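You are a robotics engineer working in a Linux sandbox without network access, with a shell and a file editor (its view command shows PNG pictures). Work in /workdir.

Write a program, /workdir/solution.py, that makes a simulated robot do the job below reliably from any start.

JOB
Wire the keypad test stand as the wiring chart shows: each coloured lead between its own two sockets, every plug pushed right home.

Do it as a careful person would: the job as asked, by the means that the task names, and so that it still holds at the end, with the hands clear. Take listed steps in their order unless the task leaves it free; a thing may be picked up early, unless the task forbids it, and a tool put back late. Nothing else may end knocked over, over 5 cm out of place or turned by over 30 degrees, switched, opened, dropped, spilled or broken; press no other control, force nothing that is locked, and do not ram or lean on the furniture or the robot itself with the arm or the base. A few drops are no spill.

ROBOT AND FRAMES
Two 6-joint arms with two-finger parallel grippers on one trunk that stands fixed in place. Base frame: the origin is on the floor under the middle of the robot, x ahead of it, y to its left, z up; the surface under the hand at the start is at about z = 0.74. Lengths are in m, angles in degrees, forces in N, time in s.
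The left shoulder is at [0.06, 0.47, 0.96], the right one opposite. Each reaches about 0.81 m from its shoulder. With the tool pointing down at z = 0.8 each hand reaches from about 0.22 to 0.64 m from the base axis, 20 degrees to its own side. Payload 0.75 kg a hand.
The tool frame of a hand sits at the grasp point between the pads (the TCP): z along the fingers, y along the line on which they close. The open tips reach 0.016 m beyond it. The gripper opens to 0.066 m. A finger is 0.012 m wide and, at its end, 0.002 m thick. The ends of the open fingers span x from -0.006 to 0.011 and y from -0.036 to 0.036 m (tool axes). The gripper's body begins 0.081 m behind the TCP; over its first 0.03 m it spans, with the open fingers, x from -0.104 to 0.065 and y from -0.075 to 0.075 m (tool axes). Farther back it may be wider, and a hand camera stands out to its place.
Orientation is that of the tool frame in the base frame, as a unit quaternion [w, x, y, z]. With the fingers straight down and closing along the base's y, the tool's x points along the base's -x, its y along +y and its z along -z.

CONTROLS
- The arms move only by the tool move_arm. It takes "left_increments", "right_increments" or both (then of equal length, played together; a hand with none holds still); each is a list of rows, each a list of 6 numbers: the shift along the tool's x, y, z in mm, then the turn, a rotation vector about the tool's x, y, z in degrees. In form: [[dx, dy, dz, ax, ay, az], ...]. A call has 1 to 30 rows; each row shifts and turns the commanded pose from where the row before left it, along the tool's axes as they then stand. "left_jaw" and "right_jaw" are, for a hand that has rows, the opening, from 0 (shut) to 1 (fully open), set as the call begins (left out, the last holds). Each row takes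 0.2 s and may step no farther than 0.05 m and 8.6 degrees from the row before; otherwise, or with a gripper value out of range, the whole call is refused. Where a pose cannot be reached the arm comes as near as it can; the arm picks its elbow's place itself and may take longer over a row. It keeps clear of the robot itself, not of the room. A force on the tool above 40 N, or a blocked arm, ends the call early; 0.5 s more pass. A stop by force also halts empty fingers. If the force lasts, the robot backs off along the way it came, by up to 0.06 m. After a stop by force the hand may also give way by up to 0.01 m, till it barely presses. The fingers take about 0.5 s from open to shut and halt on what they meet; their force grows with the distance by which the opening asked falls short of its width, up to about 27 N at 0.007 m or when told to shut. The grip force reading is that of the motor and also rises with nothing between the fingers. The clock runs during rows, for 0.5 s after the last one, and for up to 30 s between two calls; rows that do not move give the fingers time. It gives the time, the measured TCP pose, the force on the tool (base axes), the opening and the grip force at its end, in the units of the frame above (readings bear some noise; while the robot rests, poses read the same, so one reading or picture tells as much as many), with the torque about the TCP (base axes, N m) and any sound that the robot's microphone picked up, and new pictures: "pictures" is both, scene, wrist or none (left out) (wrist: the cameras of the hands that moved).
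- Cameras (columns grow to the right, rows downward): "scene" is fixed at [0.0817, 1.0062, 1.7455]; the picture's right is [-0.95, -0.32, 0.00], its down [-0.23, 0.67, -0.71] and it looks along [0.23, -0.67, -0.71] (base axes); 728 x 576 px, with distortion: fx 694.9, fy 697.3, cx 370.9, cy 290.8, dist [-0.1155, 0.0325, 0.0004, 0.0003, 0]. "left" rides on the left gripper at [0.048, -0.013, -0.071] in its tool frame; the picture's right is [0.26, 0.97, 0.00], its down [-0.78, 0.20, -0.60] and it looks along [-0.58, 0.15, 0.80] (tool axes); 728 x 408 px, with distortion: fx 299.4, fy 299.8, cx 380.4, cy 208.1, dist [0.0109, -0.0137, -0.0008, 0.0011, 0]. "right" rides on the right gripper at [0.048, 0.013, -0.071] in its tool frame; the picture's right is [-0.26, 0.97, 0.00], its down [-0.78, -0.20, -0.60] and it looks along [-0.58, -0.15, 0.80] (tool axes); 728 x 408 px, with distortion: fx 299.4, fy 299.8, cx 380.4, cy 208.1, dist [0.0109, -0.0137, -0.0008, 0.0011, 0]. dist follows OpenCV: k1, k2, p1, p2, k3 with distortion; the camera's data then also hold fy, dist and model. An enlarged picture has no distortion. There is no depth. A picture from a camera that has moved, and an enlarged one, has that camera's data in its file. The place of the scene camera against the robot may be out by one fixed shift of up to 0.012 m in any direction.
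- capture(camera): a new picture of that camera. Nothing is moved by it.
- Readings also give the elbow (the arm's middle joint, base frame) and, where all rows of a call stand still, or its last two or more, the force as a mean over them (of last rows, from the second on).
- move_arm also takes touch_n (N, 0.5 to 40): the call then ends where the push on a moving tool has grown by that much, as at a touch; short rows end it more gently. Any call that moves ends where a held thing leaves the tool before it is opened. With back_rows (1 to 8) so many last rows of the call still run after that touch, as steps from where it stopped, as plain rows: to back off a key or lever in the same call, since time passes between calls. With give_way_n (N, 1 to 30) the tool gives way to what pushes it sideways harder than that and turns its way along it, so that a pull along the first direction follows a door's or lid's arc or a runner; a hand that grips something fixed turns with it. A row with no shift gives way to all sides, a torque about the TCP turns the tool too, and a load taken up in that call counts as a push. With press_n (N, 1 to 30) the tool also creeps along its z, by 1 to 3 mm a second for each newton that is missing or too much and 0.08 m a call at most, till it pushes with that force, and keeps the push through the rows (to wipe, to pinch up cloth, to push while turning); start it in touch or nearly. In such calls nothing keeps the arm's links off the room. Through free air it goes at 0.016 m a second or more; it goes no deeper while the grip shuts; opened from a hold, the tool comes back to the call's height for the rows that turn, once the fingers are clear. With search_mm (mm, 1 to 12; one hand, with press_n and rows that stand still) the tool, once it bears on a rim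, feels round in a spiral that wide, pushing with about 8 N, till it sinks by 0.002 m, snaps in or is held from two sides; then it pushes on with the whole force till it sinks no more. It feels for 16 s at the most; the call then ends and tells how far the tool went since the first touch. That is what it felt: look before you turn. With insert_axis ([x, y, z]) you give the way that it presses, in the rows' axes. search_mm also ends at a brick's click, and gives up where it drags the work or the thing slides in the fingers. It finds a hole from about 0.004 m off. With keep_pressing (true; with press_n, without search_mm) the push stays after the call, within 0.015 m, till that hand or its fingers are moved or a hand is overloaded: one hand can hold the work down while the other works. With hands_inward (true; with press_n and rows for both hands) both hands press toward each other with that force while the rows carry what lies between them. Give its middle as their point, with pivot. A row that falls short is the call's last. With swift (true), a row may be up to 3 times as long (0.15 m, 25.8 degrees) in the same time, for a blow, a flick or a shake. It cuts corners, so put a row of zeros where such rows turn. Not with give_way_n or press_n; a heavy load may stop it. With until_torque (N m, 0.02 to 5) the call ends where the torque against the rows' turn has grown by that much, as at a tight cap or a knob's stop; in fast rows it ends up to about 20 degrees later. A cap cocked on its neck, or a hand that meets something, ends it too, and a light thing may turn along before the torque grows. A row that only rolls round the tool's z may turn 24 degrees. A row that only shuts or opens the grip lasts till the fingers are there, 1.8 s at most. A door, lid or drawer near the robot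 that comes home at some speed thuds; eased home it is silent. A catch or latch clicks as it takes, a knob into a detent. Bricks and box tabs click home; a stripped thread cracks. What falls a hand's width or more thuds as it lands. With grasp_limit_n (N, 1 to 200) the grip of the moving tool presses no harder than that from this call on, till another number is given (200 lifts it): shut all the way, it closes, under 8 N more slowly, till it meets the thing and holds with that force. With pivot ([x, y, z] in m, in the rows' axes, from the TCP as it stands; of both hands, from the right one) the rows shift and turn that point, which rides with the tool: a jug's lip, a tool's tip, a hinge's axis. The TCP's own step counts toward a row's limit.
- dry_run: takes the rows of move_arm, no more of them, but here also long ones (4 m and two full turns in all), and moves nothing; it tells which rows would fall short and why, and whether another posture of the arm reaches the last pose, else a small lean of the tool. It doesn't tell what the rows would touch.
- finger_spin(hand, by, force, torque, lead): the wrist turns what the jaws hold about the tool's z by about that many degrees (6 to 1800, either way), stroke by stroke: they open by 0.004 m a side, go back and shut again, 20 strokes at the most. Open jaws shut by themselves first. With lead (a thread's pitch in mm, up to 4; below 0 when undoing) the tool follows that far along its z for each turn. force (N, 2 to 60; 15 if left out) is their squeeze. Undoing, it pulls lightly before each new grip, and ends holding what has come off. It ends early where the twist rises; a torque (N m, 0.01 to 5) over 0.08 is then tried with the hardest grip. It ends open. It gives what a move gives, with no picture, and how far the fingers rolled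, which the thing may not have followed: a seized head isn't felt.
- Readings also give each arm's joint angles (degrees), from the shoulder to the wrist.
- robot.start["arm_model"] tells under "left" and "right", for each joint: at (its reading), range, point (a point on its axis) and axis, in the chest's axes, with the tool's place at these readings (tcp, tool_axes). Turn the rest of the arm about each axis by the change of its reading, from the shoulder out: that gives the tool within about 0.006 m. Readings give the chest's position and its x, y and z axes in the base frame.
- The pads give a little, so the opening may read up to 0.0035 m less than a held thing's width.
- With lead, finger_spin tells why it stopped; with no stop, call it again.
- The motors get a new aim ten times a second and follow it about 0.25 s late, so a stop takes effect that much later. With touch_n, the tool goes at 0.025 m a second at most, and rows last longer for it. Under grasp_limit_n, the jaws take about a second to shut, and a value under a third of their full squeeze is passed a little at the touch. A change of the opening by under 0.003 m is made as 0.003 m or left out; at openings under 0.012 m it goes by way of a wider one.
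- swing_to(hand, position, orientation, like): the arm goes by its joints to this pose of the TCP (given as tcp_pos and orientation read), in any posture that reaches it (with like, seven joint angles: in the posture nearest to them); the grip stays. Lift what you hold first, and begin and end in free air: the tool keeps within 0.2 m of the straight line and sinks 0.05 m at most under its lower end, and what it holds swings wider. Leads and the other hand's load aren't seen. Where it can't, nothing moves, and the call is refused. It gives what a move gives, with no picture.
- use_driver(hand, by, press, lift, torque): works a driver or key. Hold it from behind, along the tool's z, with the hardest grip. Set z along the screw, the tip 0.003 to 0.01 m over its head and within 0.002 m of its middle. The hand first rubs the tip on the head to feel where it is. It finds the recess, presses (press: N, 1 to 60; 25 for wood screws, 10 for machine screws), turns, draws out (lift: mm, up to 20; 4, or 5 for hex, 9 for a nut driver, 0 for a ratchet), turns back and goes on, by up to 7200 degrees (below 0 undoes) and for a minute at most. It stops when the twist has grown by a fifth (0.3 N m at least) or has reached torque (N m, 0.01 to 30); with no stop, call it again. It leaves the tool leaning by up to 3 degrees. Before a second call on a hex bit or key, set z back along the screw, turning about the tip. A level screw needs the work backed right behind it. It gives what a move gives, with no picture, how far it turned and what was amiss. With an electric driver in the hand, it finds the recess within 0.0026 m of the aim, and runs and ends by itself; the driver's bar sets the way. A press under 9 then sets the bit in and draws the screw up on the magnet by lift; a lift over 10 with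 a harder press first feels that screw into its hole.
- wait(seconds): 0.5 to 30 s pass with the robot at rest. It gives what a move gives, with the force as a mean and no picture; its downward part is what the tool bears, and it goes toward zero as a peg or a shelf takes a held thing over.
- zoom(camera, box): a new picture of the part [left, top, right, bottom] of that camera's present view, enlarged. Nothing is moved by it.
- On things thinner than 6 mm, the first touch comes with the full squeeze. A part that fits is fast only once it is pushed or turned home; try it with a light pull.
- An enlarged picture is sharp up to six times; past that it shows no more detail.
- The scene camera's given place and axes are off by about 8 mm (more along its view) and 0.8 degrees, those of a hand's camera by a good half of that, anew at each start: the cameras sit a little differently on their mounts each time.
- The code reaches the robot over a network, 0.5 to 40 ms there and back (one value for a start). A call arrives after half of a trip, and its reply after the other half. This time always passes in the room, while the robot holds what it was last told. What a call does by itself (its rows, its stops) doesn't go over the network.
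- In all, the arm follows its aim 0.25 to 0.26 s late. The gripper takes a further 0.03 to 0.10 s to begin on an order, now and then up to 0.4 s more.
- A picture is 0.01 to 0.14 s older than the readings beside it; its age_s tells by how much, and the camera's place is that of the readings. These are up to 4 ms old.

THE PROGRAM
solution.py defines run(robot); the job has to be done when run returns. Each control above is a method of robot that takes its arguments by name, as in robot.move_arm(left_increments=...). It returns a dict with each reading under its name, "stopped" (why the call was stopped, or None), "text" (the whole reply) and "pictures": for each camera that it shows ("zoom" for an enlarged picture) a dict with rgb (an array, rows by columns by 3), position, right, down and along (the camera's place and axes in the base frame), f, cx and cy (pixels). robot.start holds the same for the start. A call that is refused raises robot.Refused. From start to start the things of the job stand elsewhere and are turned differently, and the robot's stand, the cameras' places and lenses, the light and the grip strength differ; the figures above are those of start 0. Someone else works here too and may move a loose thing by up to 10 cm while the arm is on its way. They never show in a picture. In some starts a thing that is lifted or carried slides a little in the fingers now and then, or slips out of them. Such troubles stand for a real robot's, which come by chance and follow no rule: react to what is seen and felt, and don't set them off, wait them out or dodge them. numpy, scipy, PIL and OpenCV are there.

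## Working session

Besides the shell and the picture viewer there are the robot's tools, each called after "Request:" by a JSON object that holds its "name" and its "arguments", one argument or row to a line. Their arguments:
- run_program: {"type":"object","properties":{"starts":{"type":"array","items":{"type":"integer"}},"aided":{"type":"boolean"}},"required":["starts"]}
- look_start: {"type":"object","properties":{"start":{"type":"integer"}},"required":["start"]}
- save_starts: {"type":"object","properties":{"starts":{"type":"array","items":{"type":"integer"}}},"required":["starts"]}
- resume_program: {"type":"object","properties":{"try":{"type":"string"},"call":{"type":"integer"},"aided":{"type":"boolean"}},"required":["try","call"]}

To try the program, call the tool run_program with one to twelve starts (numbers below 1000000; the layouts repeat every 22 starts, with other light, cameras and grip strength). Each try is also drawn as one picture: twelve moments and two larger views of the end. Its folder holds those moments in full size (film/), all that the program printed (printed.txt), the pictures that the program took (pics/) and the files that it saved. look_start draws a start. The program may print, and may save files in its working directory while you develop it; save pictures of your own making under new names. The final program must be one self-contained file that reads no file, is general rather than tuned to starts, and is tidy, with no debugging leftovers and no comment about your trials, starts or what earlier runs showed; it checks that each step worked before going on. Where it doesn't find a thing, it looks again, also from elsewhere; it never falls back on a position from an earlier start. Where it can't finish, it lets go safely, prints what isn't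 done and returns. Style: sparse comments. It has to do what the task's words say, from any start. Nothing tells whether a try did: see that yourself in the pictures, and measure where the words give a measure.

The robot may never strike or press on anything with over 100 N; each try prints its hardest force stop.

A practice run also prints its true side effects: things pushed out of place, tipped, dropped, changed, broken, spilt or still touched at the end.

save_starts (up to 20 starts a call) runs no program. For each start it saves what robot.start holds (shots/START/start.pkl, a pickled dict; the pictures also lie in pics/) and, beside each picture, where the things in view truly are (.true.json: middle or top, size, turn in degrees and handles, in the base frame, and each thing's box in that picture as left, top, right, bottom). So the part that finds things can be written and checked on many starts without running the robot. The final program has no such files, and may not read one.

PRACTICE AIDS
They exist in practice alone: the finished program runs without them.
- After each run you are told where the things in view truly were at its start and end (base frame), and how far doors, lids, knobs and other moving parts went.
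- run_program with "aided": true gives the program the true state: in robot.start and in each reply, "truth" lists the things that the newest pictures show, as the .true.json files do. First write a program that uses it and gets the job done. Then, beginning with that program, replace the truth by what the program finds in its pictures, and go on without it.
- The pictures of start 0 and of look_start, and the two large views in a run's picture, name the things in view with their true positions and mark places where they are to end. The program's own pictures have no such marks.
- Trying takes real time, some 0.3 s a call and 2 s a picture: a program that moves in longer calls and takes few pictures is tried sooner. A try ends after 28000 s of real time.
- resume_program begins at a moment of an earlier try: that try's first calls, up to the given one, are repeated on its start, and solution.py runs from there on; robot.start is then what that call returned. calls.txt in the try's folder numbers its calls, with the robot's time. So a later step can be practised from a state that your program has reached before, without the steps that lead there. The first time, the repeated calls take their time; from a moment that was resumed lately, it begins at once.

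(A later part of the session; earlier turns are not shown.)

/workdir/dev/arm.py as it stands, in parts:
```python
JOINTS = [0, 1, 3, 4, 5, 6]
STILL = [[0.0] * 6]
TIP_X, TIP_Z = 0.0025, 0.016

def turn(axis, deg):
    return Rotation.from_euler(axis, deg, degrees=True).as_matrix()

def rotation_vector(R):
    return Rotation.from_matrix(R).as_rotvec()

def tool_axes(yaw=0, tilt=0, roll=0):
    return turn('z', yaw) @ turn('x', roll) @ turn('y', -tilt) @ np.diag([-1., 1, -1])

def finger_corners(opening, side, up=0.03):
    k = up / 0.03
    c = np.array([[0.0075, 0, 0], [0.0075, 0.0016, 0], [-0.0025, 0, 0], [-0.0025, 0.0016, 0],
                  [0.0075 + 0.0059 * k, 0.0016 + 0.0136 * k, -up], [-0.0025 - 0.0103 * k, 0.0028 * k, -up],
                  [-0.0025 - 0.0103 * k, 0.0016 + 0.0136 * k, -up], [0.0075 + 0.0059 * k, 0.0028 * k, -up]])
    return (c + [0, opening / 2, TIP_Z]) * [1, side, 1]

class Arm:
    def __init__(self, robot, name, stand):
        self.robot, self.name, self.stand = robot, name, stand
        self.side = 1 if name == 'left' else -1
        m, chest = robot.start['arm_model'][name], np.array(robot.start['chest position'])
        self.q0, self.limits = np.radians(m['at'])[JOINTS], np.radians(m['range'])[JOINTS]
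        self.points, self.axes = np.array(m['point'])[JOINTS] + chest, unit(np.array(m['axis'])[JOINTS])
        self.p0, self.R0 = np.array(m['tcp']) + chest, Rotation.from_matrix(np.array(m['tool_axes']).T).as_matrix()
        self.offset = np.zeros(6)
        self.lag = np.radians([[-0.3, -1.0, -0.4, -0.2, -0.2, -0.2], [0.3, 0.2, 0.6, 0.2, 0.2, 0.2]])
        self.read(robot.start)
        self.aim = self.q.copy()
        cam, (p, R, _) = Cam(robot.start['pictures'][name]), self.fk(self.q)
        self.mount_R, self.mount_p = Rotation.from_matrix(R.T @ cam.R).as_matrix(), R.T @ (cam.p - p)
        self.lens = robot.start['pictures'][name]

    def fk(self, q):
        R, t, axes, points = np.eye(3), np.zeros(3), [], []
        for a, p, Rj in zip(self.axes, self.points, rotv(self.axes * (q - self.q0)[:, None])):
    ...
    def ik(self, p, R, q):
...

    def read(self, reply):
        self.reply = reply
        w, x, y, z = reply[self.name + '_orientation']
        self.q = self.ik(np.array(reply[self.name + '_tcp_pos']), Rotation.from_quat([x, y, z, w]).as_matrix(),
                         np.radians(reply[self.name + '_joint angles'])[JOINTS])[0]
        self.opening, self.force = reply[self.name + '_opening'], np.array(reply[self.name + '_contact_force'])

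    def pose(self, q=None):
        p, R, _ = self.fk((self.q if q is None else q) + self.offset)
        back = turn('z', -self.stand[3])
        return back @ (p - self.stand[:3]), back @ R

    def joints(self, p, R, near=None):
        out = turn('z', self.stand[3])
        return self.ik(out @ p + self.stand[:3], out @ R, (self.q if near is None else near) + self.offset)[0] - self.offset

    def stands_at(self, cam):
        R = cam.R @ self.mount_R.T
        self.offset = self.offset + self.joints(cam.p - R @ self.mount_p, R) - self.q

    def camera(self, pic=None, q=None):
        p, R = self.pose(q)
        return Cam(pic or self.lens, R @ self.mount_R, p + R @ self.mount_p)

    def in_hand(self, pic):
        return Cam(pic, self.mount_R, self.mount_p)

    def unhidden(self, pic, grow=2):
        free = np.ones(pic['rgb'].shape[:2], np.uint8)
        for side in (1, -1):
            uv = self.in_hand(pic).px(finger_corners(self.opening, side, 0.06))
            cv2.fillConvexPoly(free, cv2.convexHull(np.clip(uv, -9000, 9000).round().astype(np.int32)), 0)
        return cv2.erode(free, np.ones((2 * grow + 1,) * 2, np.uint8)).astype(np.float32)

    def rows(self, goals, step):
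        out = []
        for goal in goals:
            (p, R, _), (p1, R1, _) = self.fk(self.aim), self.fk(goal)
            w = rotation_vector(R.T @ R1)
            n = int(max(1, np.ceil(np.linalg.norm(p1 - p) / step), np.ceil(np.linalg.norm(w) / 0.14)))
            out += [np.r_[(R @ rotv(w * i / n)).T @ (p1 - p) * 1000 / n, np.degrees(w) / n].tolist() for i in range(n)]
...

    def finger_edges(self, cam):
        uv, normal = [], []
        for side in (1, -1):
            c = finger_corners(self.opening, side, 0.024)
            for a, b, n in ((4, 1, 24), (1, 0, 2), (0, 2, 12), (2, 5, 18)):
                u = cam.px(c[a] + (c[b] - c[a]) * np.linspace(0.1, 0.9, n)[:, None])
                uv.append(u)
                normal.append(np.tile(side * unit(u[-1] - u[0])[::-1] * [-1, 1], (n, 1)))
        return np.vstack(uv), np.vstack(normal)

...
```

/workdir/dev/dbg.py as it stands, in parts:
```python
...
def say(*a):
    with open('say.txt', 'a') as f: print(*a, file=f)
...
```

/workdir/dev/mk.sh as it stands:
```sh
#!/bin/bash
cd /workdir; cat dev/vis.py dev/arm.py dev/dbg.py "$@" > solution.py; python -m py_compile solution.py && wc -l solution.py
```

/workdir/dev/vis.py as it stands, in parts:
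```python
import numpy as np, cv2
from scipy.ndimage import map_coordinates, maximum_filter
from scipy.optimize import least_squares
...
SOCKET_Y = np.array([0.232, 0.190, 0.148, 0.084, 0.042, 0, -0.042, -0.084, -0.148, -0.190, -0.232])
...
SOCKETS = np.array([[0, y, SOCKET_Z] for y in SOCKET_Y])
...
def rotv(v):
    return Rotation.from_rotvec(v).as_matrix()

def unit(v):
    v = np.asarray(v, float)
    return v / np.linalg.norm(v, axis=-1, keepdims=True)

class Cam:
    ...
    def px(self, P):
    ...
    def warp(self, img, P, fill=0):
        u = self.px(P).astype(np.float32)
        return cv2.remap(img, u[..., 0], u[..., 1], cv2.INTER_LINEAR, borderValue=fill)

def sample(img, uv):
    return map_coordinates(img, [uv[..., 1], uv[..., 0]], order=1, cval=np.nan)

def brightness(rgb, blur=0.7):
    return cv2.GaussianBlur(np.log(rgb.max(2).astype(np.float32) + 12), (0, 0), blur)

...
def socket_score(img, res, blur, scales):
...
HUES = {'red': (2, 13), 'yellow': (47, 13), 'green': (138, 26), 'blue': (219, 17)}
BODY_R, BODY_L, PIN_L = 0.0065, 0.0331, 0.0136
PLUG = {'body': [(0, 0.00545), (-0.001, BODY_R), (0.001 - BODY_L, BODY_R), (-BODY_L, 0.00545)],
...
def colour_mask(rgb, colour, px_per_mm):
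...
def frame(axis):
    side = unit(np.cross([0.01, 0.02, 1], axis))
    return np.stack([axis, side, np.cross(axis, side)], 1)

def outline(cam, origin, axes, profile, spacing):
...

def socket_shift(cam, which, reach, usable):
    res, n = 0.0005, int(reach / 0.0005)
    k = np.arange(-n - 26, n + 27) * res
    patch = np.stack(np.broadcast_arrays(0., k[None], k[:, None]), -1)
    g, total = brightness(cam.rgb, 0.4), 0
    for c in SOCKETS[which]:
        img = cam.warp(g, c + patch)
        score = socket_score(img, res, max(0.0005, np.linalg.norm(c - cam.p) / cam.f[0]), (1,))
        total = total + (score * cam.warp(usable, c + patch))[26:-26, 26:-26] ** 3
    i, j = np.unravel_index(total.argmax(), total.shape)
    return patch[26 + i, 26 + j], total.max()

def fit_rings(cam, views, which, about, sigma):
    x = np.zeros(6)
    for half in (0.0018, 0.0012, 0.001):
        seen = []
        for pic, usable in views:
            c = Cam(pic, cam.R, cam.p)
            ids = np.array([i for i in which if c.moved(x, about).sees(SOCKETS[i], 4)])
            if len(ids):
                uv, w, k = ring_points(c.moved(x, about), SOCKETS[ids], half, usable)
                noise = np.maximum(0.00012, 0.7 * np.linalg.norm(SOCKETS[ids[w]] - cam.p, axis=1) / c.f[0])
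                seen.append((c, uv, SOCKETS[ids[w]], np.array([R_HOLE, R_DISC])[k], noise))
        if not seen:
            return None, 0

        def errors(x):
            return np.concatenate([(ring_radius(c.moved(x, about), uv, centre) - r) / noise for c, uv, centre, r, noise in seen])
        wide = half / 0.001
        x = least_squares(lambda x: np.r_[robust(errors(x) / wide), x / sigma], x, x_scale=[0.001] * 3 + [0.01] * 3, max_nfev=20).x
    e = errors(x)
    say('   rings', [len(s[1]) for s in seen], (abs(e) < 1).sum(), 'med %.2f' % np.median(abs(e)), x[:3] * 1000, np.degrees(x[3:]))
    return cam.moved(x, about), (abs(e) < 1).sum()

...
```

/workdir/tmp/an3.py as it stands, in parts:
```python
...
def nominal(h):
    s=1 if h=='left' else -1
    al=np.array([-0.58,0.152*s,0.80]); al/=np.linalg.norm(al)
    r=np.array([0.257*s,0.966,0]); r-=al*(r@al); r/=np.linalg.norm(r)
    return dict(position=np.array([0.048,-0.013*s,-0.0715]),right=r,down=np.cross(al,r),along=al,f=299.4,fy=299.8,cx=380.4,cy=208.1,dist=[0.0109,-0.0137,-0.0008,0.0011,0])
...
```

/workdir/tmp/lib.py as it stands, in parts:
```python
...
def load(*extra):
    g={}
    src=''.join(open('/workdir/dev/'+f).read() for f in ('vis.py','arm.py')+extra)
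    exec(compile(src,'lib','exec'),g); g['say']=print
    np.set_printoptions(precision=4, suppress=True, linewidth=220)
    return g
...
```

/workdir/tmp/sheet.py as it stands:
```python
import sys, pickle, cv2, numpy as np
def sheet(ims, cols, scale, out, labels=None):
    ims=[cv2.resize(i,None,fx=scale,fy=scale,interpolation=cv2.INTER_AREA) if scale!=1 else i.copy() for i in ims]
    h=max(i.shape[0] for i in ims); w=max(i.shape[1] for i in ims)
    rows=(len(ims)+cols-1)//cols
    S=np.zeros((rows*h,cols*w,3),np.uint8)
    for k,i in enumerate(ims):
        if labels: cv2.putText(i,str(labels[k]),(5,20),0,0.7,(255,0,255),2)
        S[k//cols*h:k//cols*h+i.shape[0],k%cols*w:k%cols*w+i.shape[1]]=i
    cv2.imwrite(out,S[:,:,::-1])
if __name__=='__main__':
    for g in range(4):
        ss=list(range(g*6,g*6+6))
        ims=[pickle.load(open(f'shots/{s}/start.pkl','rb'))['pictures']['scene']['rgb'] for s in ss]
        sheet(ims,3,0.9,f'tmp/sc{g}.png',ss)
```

View /workdir/tmp/a.png

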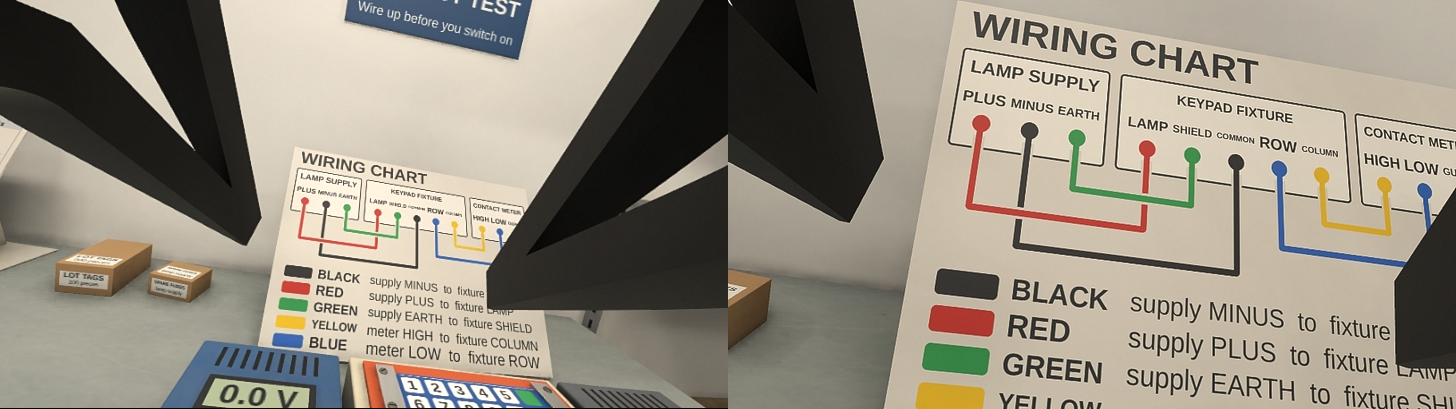

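```bash
cd /workdir; cp dev/vis.py dev/old/vis1.py; cp dev/arm.py dev/old/arm1.py; cp dev/main1.py dev/old/
python - <<'E'
s=open('dev/vis.py').read()
i=s.index("def socket_shift"); j=s.index("def fit_rings")
s=s[:i]+'''def socket_shift(cam, socket, reach):
    res = 0.0004
    k = np.arange(-reach - 0.012, reach + 0.012, res)
    patch = np.stack(np.broadcast_arrays(0., k[None], k[:, None]), -1)
    score = socket_score(cam.warp(brightness(cam.rgb), SOCKETS[socket] + patch), res, res, (0.94, 1, 1.06))
    return patch[np.unravel_index(score.argmax(), score.shape)], score.max()

'''+s[j:]
s+='''
def chart_dots(cam):
    res = 0.0007
    Y, Z = np.meshgrid(np.arange(0.42, -0.42, -res), np.arange(0.32, 0.1, -res))
    img = cam.warp(cam.rgb, np.stack([np.full(Y.shape, 0.25), Y, Z], -1))
    around = np.stack([np.cos(np.arange(24) * np.pi / 12), np.sin(np.arange(24) * np.pi / 12)], 1)
    dots = []
    for colour in COLOURS:
        mask = (colour_mask(img, colour, 0.001 / res) > 0.6).astype(np.uint8)
        depth = cv2.GaussianBlur(cv2.distanceTransform(mask, cv2.DIST_L2, 5), (0, 0), 1)
        for i, j in zip(*np.nonzero((depth == maximum_filter(depth, 21)) & (depth > 0.0033 / res) & (depth < 0.008 / res))):
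            if np.nanmean(sample(mask.astype(np.float32), [j, i] + around * (1.3 * depth[i, j] + 5))) < 0.2:
                dots.append((Y[i, j], Z[i, j], colour))
    return sorted(dots, reverse=True)

def read_chart(cam):
    dots = chart_dots(cam)
    at = np.array([d[:2] for d in dots])
    for a, b in combinations(range(len(dots)), 2):
        along = unit(at[b] - at[a])
        row = [k for k in range(len(dots)) if abs((at[k] - at[a]) @ [along[1], -along[0]]) < 0.004]
        if sorted(dots[k][2] for k in row) != sorted(COLOURS * 2):
            continue
        for spare in range(11):
            sockets = np.delete(np.arange(11), spare)
            if abs(np.polyval(np.polyfit(SOCKET_Y[sockets], at[row, 0], 2), SOCKET_Y[sockets]) - at[row, 0]).max() < 0.0035:
                return {int(s): dots[k][2] for s, k in zip(sockets, row)}
    return None

def clutter(cam, usable):
    scale = 0.001 * cam.f[0] / cam.p[2]
    return {c: colour_mask(cam.rgb, c, scale) * usable for c in COLOURS}

def obstruction(cam, masks, colour, origin, axis, grip, opening):
    axes = frame(axis)
    own = np.ones(cam.rgb.shape[:2], np.float32)
    cv2.fillConvexPoly(own, outline(cam, origin, axes, [(0.001, BODY_R + 0.002), (-BODY_L, BODY_R + 0.002)], 50)[2].round().astype(np.int32), 0)
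    other = np.max([m for c, m in masks.items() if c != colour], 0)
    beside = np.array([[s - grip, side * w, -0.004] for s in np.linspace(-0.006, 0.006, 7) for w in np.linspace(0.008, opening / 2 + 0.003, 6) for side in (1, -1)])
    over = np.array([[s, 0, BODY_R] for s in np.linspace(-grip - 0.006, -0.002, 12)])
    return (np.nan_to_num(sample(np.maximum(other, masks[colour]) * own, cam.px(origin + beside @ axes.T))).mean() * 2
            + np.nan_to_num(sample(other, cam.px(origin + over @ axes.T))).mean() * 2)

def plug_prior(origin, axis, sigma, angle):
    axes = frame(axis)
    return lambda o, a: np.r_[(o - origin) @ axes / sigma, a @ axes[:, 1:] / angle]
'''
s=s.replace("import numpy as np, cv2\n","from itertools import combinations\nimport numpy as np, cv2\n").replace("BODY_R, BODY_L, PIN_L =","COLOURS = ['black', *HUES]\nBODY_R, BODY_L, PIN_L =")
open('dev/vis.py','w').write(s)

s=open('dev/arm.py').read()
i=s.index("    def read(self, reply):"); j=s.index("    def finger_edges")
s=s[:i]+'''    def read(self, reply):
        self.reply = reply
        w, x, y, z = reply[self.name + '_orientation']
        self.q = self.ik(np.array(reply[self.name + '_tcp_pos']), Rotation.from_quat([x, y, z, w]).as_matrix(),
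                         np.radians(reply[self.name + '_joint angles'])[JOINTS])[0]
        self.opening, self.force = reply[self.name + '_opening'], np.array(reply[self.name + '_contact_force'])

    def pose(self, q=None):
        p, R, _ = self.fk((self.q if q is None else q) + self.offset)
        back = turn('z', -self.stand[3])
        return back @ (p - self.stand[:3]) + self.shift, self.twist @ back @ R

    def joints(self, p, R, near=None):
        out = turn('z', self.stand[3])
        p, R = out @ (p - self.shift) + self.stand[:3], out @ self.twist.T @ R
        if near is None:
            near = np.radians([0, 20, 95, 0, 65, 0])
            near[0] = -self.side * np.arctan2(*(p - self.points[0])[1::-1]) * self.waist_sense
            spin = self.fk(near)[1].T @ R
            near[5] = np.arctan2(spin[1, 0] - spin[0, 1], spin[0, 0] + spin[1, 1]) * self.roll_sense
        q, error = self.ik(p, R, near + self.offset)
        return q - self.offset, error

    def stands_at(self, cam):
        self.forget()
        R, (p0, R0) = cam.R @ self.mount_R.T, self.pose()
        self.shift, self.twist = cam.p - R @ self.mount_p - p0, R @ R0.T

    def forget(self):
        self.shift, self.twist = np.zeros(3), np.eye(3)

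    def camera(self, pic=None, q=None):
        p, R = self.pose(q)
        return Cam(pic or self.lens, R @ self.mount_R, p + R @ self.mount_p)

    def in_hand(self, pic=None):
        return Cam(pic or self.lens, self.mount_R, self.mount_p)

    def unhidden(self, pic, grow=2):
        free = np.ones(pic['rgb'].shape[:2], np.uint8)
        for side in (1, -1):
            uv = self.in_hand(pic).px(finger_corners(self.opening, side, 0.07))
            cv2.fillConvexPoly(free, cv2.convexHull(np.clip(uv, -9000, 9000).round().astype(np.int32)), 0)
        return cv2.erode(free, np.ones((2 * grow + 1,) * 2, np.uint8)).astype(np.float32)

    def rows(self, goal, step):
        start, (p, R, _), (p1, R1, _) = self.aim, self.fk(self.aim), self.fk(goal)
        turning = max(np.linalg.norm(rotation_vector(R.T @ R1)), abs(goal - start).max() * 0.7)
        n = int(max(1, np.ceil(np.linalg.norm(p1 - p) / step), np.ceil(turning / 0.14)))
        shift, out = (p1 - p) / n, []
        for i in range(1, n + 1):
            after = self.fk(start + (goal - start) * i / n)[1]
            w = np.degrees(rotation_vector(R.T @ after))
            parts = int(np.linalg.norm(w) // 8.5) + 1
            out += [np.r_[(R @ rotv(np.radians(w) * k / parts)).T @ shift * 1000 / parts, w / parts].tolist() for k in range(parts)]
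            R = after
        self.aim = goal
        return out

    def send(self, rows, jaw=None, look=False):
        self.heard, self.stopped, before = '', None, self.q
        for i in range(0, len(rows), 30):
            args = {self.name + '_increments': rows[i:i + 30]}
            if jaw is not None:
                args[self.name + '_jaw'] = float(np.clip(jaw / 0.066, 0, 1))
            if look and i + 30 >= len(rows):
                args['pictures'] = 'wrist'
            self.read(self.robot.move_arm(**args))
            self.heard += str(self.reply.get('heard', ''))
            self.stopped = self.reply['stopped']
            if self.stopped:
                self.aim, self.slack = self.q.copy(), np.zeros(6)
                raise Interrupted(self.stopped)
        return self.reply.get('pictures', {}).get(self.name)

    def move(self, *poses, step=0.04, rest=0, wait=0, **options):
        rows, goal = STILL * wait, self.q
        for p, R in poses:
            last = goal
            close = np.linalg.norm(rotation_vector(self.pose(last)[1].T @ R)) < 0.5 and np.linalg.norm(self.pose(last)[0] - p) < 0.1
            goal, error = self.joints(p, R, last if close else None)
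            if error > 0.02:
                say('UNREACHABLE', self.name, p, error)
            sense = np.clip((goal - last) / 0.002, -1, 1)
            rows = rows + self.rows(goal + self.slack + sense * FRICTION, step)
        pic = self.send(rows + STILL * rest, **options)
        self.sense = sense
        if len(rows) > 3:
            self.slack[:3] += 0.2 * (self.aim - self.q - sense * FRICTION - self.slack)[:3]
        say(self.name, 't %.1f' % self.reply['t'], 'move', len(rows), 'q', np.degrees(self.q).round(), 'mm', np.round((self.pose()[0] - p) * 1000, 1), 'F', self.force, 'open', self.opening)
        return pic

    def creep(self, *poses, step=0.005, rest=1, **options):
        rows, before, goal = [], self.q, self.q
        middle = self.aim - self.q - self.sense * FRICTION
        for p, R in poses:
            last, goal = goal, self.joints(p, R, goal)[0]
            self.sense = np.where(abs(goal - last) > 0.001, np.sign(goal - last), self.sense)
            rows += self.rows(goal + middle + self.sense * FRICTION, step)
        pic = self.send(rows + STILL * rest, **options)
        say(self.name, 't %.1f' % self.reply['t'], 'creep', len(rows), 'way', np.degrees(goal - before).round(2), 'err', np.degrees(self.q - goal).round(2), 'mm', np.round((self.pose()[0] - p) * 1000, 1), 'F', self.force, 'open', self.opening)
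        return pic

    def zoom(self, points, pad, cam=None):
        uv = (cam or self.camera()).px(np.array(points))
        width = np.clip(((np.ptp(uv, axis=0) + 2 * pad) * [1, 728 / 408]).max(), 122, 720)
        size = np.array([width, width * 408 / 728])
        corner = np.clip((uv.max(0) + uv.min(0) - size) / 2, 0, [728, 408] - size)
        return self.picture([int(round(v)) for v in (*corner, *(corner + size))])

    def picture(self, box):
        pic = self.robot.zoom(camera=self.name, box=box)['pictures']['zoom']
        cam = Cam(pic)
        R = Rotation.from_matrix(cam.R @ self.nominal.R.T).as_matrix()
        self.q = self.ik(cam.p - R @ self.nominal.p, R, self.q)[0]
        return pic

'''+s[j:]
s=s.replace('''        self.lag = np.radians([[-0.3, -1.0, -0.4, -0.2, -0.2, -0.2], [0.3, 0.2, 0.6, 0.2, 0.2, 0.2]])
''','''        self.slack, self.sense = np.zeros(6), np.zeros(6)
        self.forget()
''').replace('''        self.lens = robot.start['pictures'][name]
''','''        self.lens = robot.start['pictures'][name]
        self.nominal = self.in_hand()
        self.waist_sense, self.roll_sense = -self.side * np.sign(self.axes[0, 2]), np.sign(self.axes[5] @ self.R0[:, 2])
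''').replace("TIP_X, TIP_Z = 0.0025, 0.016\n","""TIP_X, TIP_Z = 0.0025, 0.016
FRICTION = np.radians([0.25, 0.5, 0.45, 0, 0.15, 0])
STIFFNESS = np.array([70, 160, 230, 50, 110, 50])

class Interrupted(Exception):
    pass
""")
open('dev/arm.py','w').write(s)
E
python - <<'E'
import pickle,numpy as np
d=pickle.load(open('/workdir/shots/0/start.pkl','rb'))
for h in ('left','right'):
    m=d['arm_model'][h]; print(h,m['at'],np.round(m['axis'],2).tolist(),m['point'][0],m['point'][1])
E
```

```text
left [34.72, 2.11, 0.0, 85.09, -0.05, 94.02, 34.62] [[0.0, 0.0, -1.0], [0.57, 0.82, 0.0], [0.0, 0.0, 0.0], [0.57, 0.82, 0.0], [-0.82, 0.57, -0.05], [0.57, 0.82, 0.0], [0.02, -0.01, 1.0]] [0.06, 0.47, -0.048] [0.06, 0.47, 0.0]
right [55.08, 31.96, 0.0, 49.37, 0.08, 100.09, 54.6] [[0.0, 0.0, 1.0], [-0.82, 0.57, 0.0], [0.0, 0.0, 0.0], [-0.82, 0.57, 0.0], [0.57, 0.81, 0.15], [-0.82, 0.57, 0.0], [-0.02, -0.02, -1.0]] [0.06, -0.47, -0.0481] [0.06, -0.47, 0.0]
```

```bash
cd /workdir; python - <<'E'
s=open('dev/arm.py').read()
s=s.replace(" * self.waist_sense","").replace("near[5] = np.arctan2(spin[1, 0] - spin[0, 1], spin[0, 0] + spin[1, 1]) * self.roll_sense","near[5] = -self.side * np.arctan2(spin[1, 0] - spin[0, 1], spin[0, 0] + spin[1, 1])")
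s=s.replace("        self.waist_sense, self.roll_sense = -self.side * np.sign(self.axes[0, 2]), np.sign(self.axes[5] @ self.R0[:, 2])\n","")
open('dev/arm.py','w').write(s)
E
cat > dev/plan.py <<'E'

FORWARD = np.array([1., 0, 0])
OPENING, CARRY_Z, HOVER = 0.028, 0.065, 0.05
TILTS, ROLLS = (5, 10, 15, 20, 25, 30), (0, 10, 20, 30, -10, -20)
BOXES = [([0, -0.254, -1], [0.12, 0.254, 0.06]), ([0.005, -0.106, -1], [0.12, 0.106, 0.072]),
         ([0.16, -0.33, -1], [1, 0.3, 0.3]), ([-0.02, -2, -1], [1, -0.46, 2])]

def hand_points(opening):
    t = np.linspace(0, 1, 7)[:, None]
    edges = []
    for side in (1, -1):
        c = finger_corners(opening, side)
        base = [[x, side * (opening / 2 + 0.04), -0.06] for x in (0.02, -0.025)]
        edges += [(c[1], c[4]), (c[3], c[6]), (c[2], c[5]), (c[4], base[0]), (c[6], base[1])]
        edges += [([-0.104, side * y, -0.081], [0.065, side * y, -0.081]) for y in (0.025, 0.075)]
        edges += [([0.03, side * 0.035, -0.052], [0.07, side * 0.035, -0.075])]
    return np.vstack([np.array(a) * (1 - t) + np.array(b) * t for a, b in edges])

def clearance(p, R, opening, plugged):
    local = hand_points(opening)
    P = p + local @ R.T
    boxes = BOXES + [(SOCKETS[s] - [0.045, BODY_R, BODY_R], SOCKETS[s] + [0, BODY_R, BODY_R]) for s in plugged]
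    lo, hi = np.array(boxes).transpose(1, 0, 2)[:, :, None]
    return min(np.maximum(lo - P, P - hi).max(2).min(), P[local[:, 2] < -0.02, 2].min())

def strain(arm, p, R):
    q, error = arm.joints(p, R)
    shoulder, elbow, roll, bend = *np.degrees(q[[1, 2, 5]]), np.degrees(q[4]) * np.cos(q[3])
    if error > 1e-4 or shoulder > 66 or elbow < 24 or bend < 3 or np.degrees(q[4]) > 120 or abs(roll) > 165:
        return np.inf
    return (max(0, shoulder - 50) / 10) ** 2 + (max(0, 45 - elbow) / 15) ** 2 + (max(0, 28 - bend) / 14) ** 2

def crowding(gap):
    return np.inf if gap < 0.002 else (max(0, 0.01 - gap) / 0.005) ** 2

def heading(axis):
    return np.degrees(np.arctan2(axis[1], axis[0]))

def grip_pose(origin, axis, tilt, grip=0.018):
    R = tool_axes(heading(axis), tilt)
    tip = origin - axis * grip + [0, 0, 0.005 * np.sin(np.radians(tilt)) - BODY_R]
    return tip - R @ [TIP_X, 0, TIP_Z], R

def backed(pose, distance):
    return pose[0] - pose[1][:, 2] * distance, pose[1]

def in_tool(pose, origin, axis):
    return pose[1].T @ (origin - pose[0]), pose[1].T @ axis

def socket_pose(held, socket, roll, depth):
    origin, axis = held
    R = tool_axes(0, np.degrees(np.arctan2(axis[2], -axis[0])), roll)
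    R = rotv(np.cross(R @ axis, FORWARD)) @ R
    return SOCKETS[socket] + FORWARD * (depth - PIN_L) - R @ origin, R

def nominal_hold(tilt):
    return in_tool(grip_pose(np.zeros(3), FORWARD, tilt), np.zeros(3), FORWARD)

def best_roll(arm, held, socket, plugged):
    best = (np.inf, 0)
    for roll in np.multiply(ROLLS, -arm.side):
        if (roll / 18) ** 2 < best[0]:
            pose = socket_pose(held, socket, roll, PIN_L)
            room = crowding(clearance(*pose, 0.02, [s for s in plugged if s != socket]) + 0.002)
            best = min(best, (room + strain(arm, *pose) + (roll / 18) ** 2, roll))
    return best

def pick_cost(arm, origin, axis, tilt, plugged):
    pose = grip_pose(origin, axis, tilt)
    room = min(clearance(*pose, 0.022, plugged), clearance(*backed(pose, 0.025), OPENING, plugged))
    return 0.4 * strain(arm, *pose) + 0.1 * strain(arm, *backed(pose, HOVER)) + crowding(room) + ((tilt - 17) / 15) ** 2
E
cat > tmp/p1.py <<'E'
from lib import *
import json,time
globals().update(load('plan.py'))
class Rb: pass
W={'black':(1,5),'red':(0,3),'green':(2,4),'yellow':(8,7),'blue':(9,6)}
rb=Rb(); rb.start=pickle.load(open('/workdir/shots/0/start.pkl','rb'))
for sx in (0.456,0.506,0.556):
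  for sy in (0.035,0.085,0.135):
    st=np.array([sx,sy,0.74,0]); arms=[Arm(rb,n,st) for n in('left','right')]; t=time.time()
    out=[]
    for s in range(10):
        r=[min((best_roll(a,nominal_hold(t_),s,[s-1,s+1] if s else [1])+(t_,) for t_ in TILTS)) for a in arms]
        out.append('%d:'%s+'/'.join('%s%.1f,%d,%d'%(n,c,t_,ro) for n,(c,ro,t_) in zip('LR',r) if c<99))
    print(sx,sy,' '.join(out),'%.1fs'%(time.time()-t))
E
python tmp/p1.py
```

```text
0.456 0.035 0:L0.0,10,0 1:L0.0,10,0 2:L0.0,10,0 3:L0.0,10,0/R5.3,30,30 4:L0.0,10,0/R2.0,25,20 5:L0.0,20,0/R0.4,30,10 6:L0.2,30,0/R0.0,30,0 7:L0.7,30,-10/R0.0,15,0 8:L3.8,30,-30/R0.0,10,0 9:R0.0,10,0 2.0s
0.456 0.085 0:L0.0,10,0 1:L0.0,10,0 2:L0.0,10,0 3:L0.0,10,0 4:L0.0,10,0/R5.8,30,30 5:L0.0,10,0/R2.3,25,20 6:L0.0,15,0/R0.6,30,10 7:L0.1,30,0/R0.1,30,0 8:L1.2,30,-10/R0.0,10,0 9:L3.4,30,-20/R0.0,10,0 2.1s
0.456 0.135 0:L0.0,10,0 1:L0.0,10,0 2:L0.0,10,0 3:L0.0,10,0 4:L0.0,10,0 5:L0.0,10,0/R6.4,30,30 6:L0.0,10,0/R2.7,25,20 7:L0.0,15,0/R0.8,30,10 8:L0.3,30,0/R0.0,30,0 9:L0.9,30,-10/R0.0,10,0 2.1s
0.506 0.035 0:L0.0,10,0 1:L0.0,10,0 2:L0.0,10,0 3:L0.0,10,0 4:L0.0,20,0/R3.6,30,20 5:L0.1,30,0/R1.4,30,10 6:L0.5,30,-10/R0.4,30,10 7:L2.2,25,-20/R0.0,30,0 8:R0.0,10,0 9:R0.0,10,0 2.4s
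0.506 0.085 0:L0.0,10,0 1:L0.0,10,0 2:L0.0,10,0 3:L0.0,10,0 4:L0.0,10,0 5:L0.0,15,0/R5.2,30,30 6:L0.0,30,0/R1.8,30,10 7:L0.4,30,-10/R0.4,30,10 8:L2.3,30,-20/R0.0,25,0 9:L6.4,30,-30/R0.0,10,0 2.5s
0.506 0.135 0:L0.0,10,0 1:L0.0,10,0 2:L0.0,10,0 3:L0.0,10,0 4:L0.0,10,0 5:L0.0,10,0 6:L0.0,15,0/R5.6,30,30 7:L0.0,30,0/R1.8,30,20 8:L0.6,30,-10/R0.3,30,10 9:L2.4,30,-20/R0.0,30,0 2.6s
0.556 0.035 0:L0.0,10,0 1:L0.0,10,0 2:L0.0,10,0 3:L0.0,25,0 4:L0.1,30,0 5:L0.5,30,-10/R3.3,30,20 6:L1.9,30,-10/R1.2,30,10 7:L5.3,30,-30/R0.4,30,10 8:R0.0,25,0 9:R0.0,15,0 3.2s
0.556 0.085 0:L0.0,10,0 1:L0.0,10,0 2:L0.0,10,0 3:L0.0,10,0 4:L0.0,20,0 5:L0.0,30,0 6:L0.4,30,-10/R3.9,30,20 7:L1.5,30,-10/R1.6,30,10 8:L4.7,30,-30/R0.2,30,0 9:R0.0,30,0 3.3s
0.556 0.135 0:L0.0,10,0 1:L0.0,10,0 2:L0.0,10,0 3:L0.0,10,0 4:L0.0,10,0 5:L0.0,20,0 6:L0.0,30,0 7:L0.3,30,-10/R4.1,30,30 8:L1.9,30,-20/R1.0,30,10 9:L5.6,30,-30/R0.3,30,10 3.1s
```

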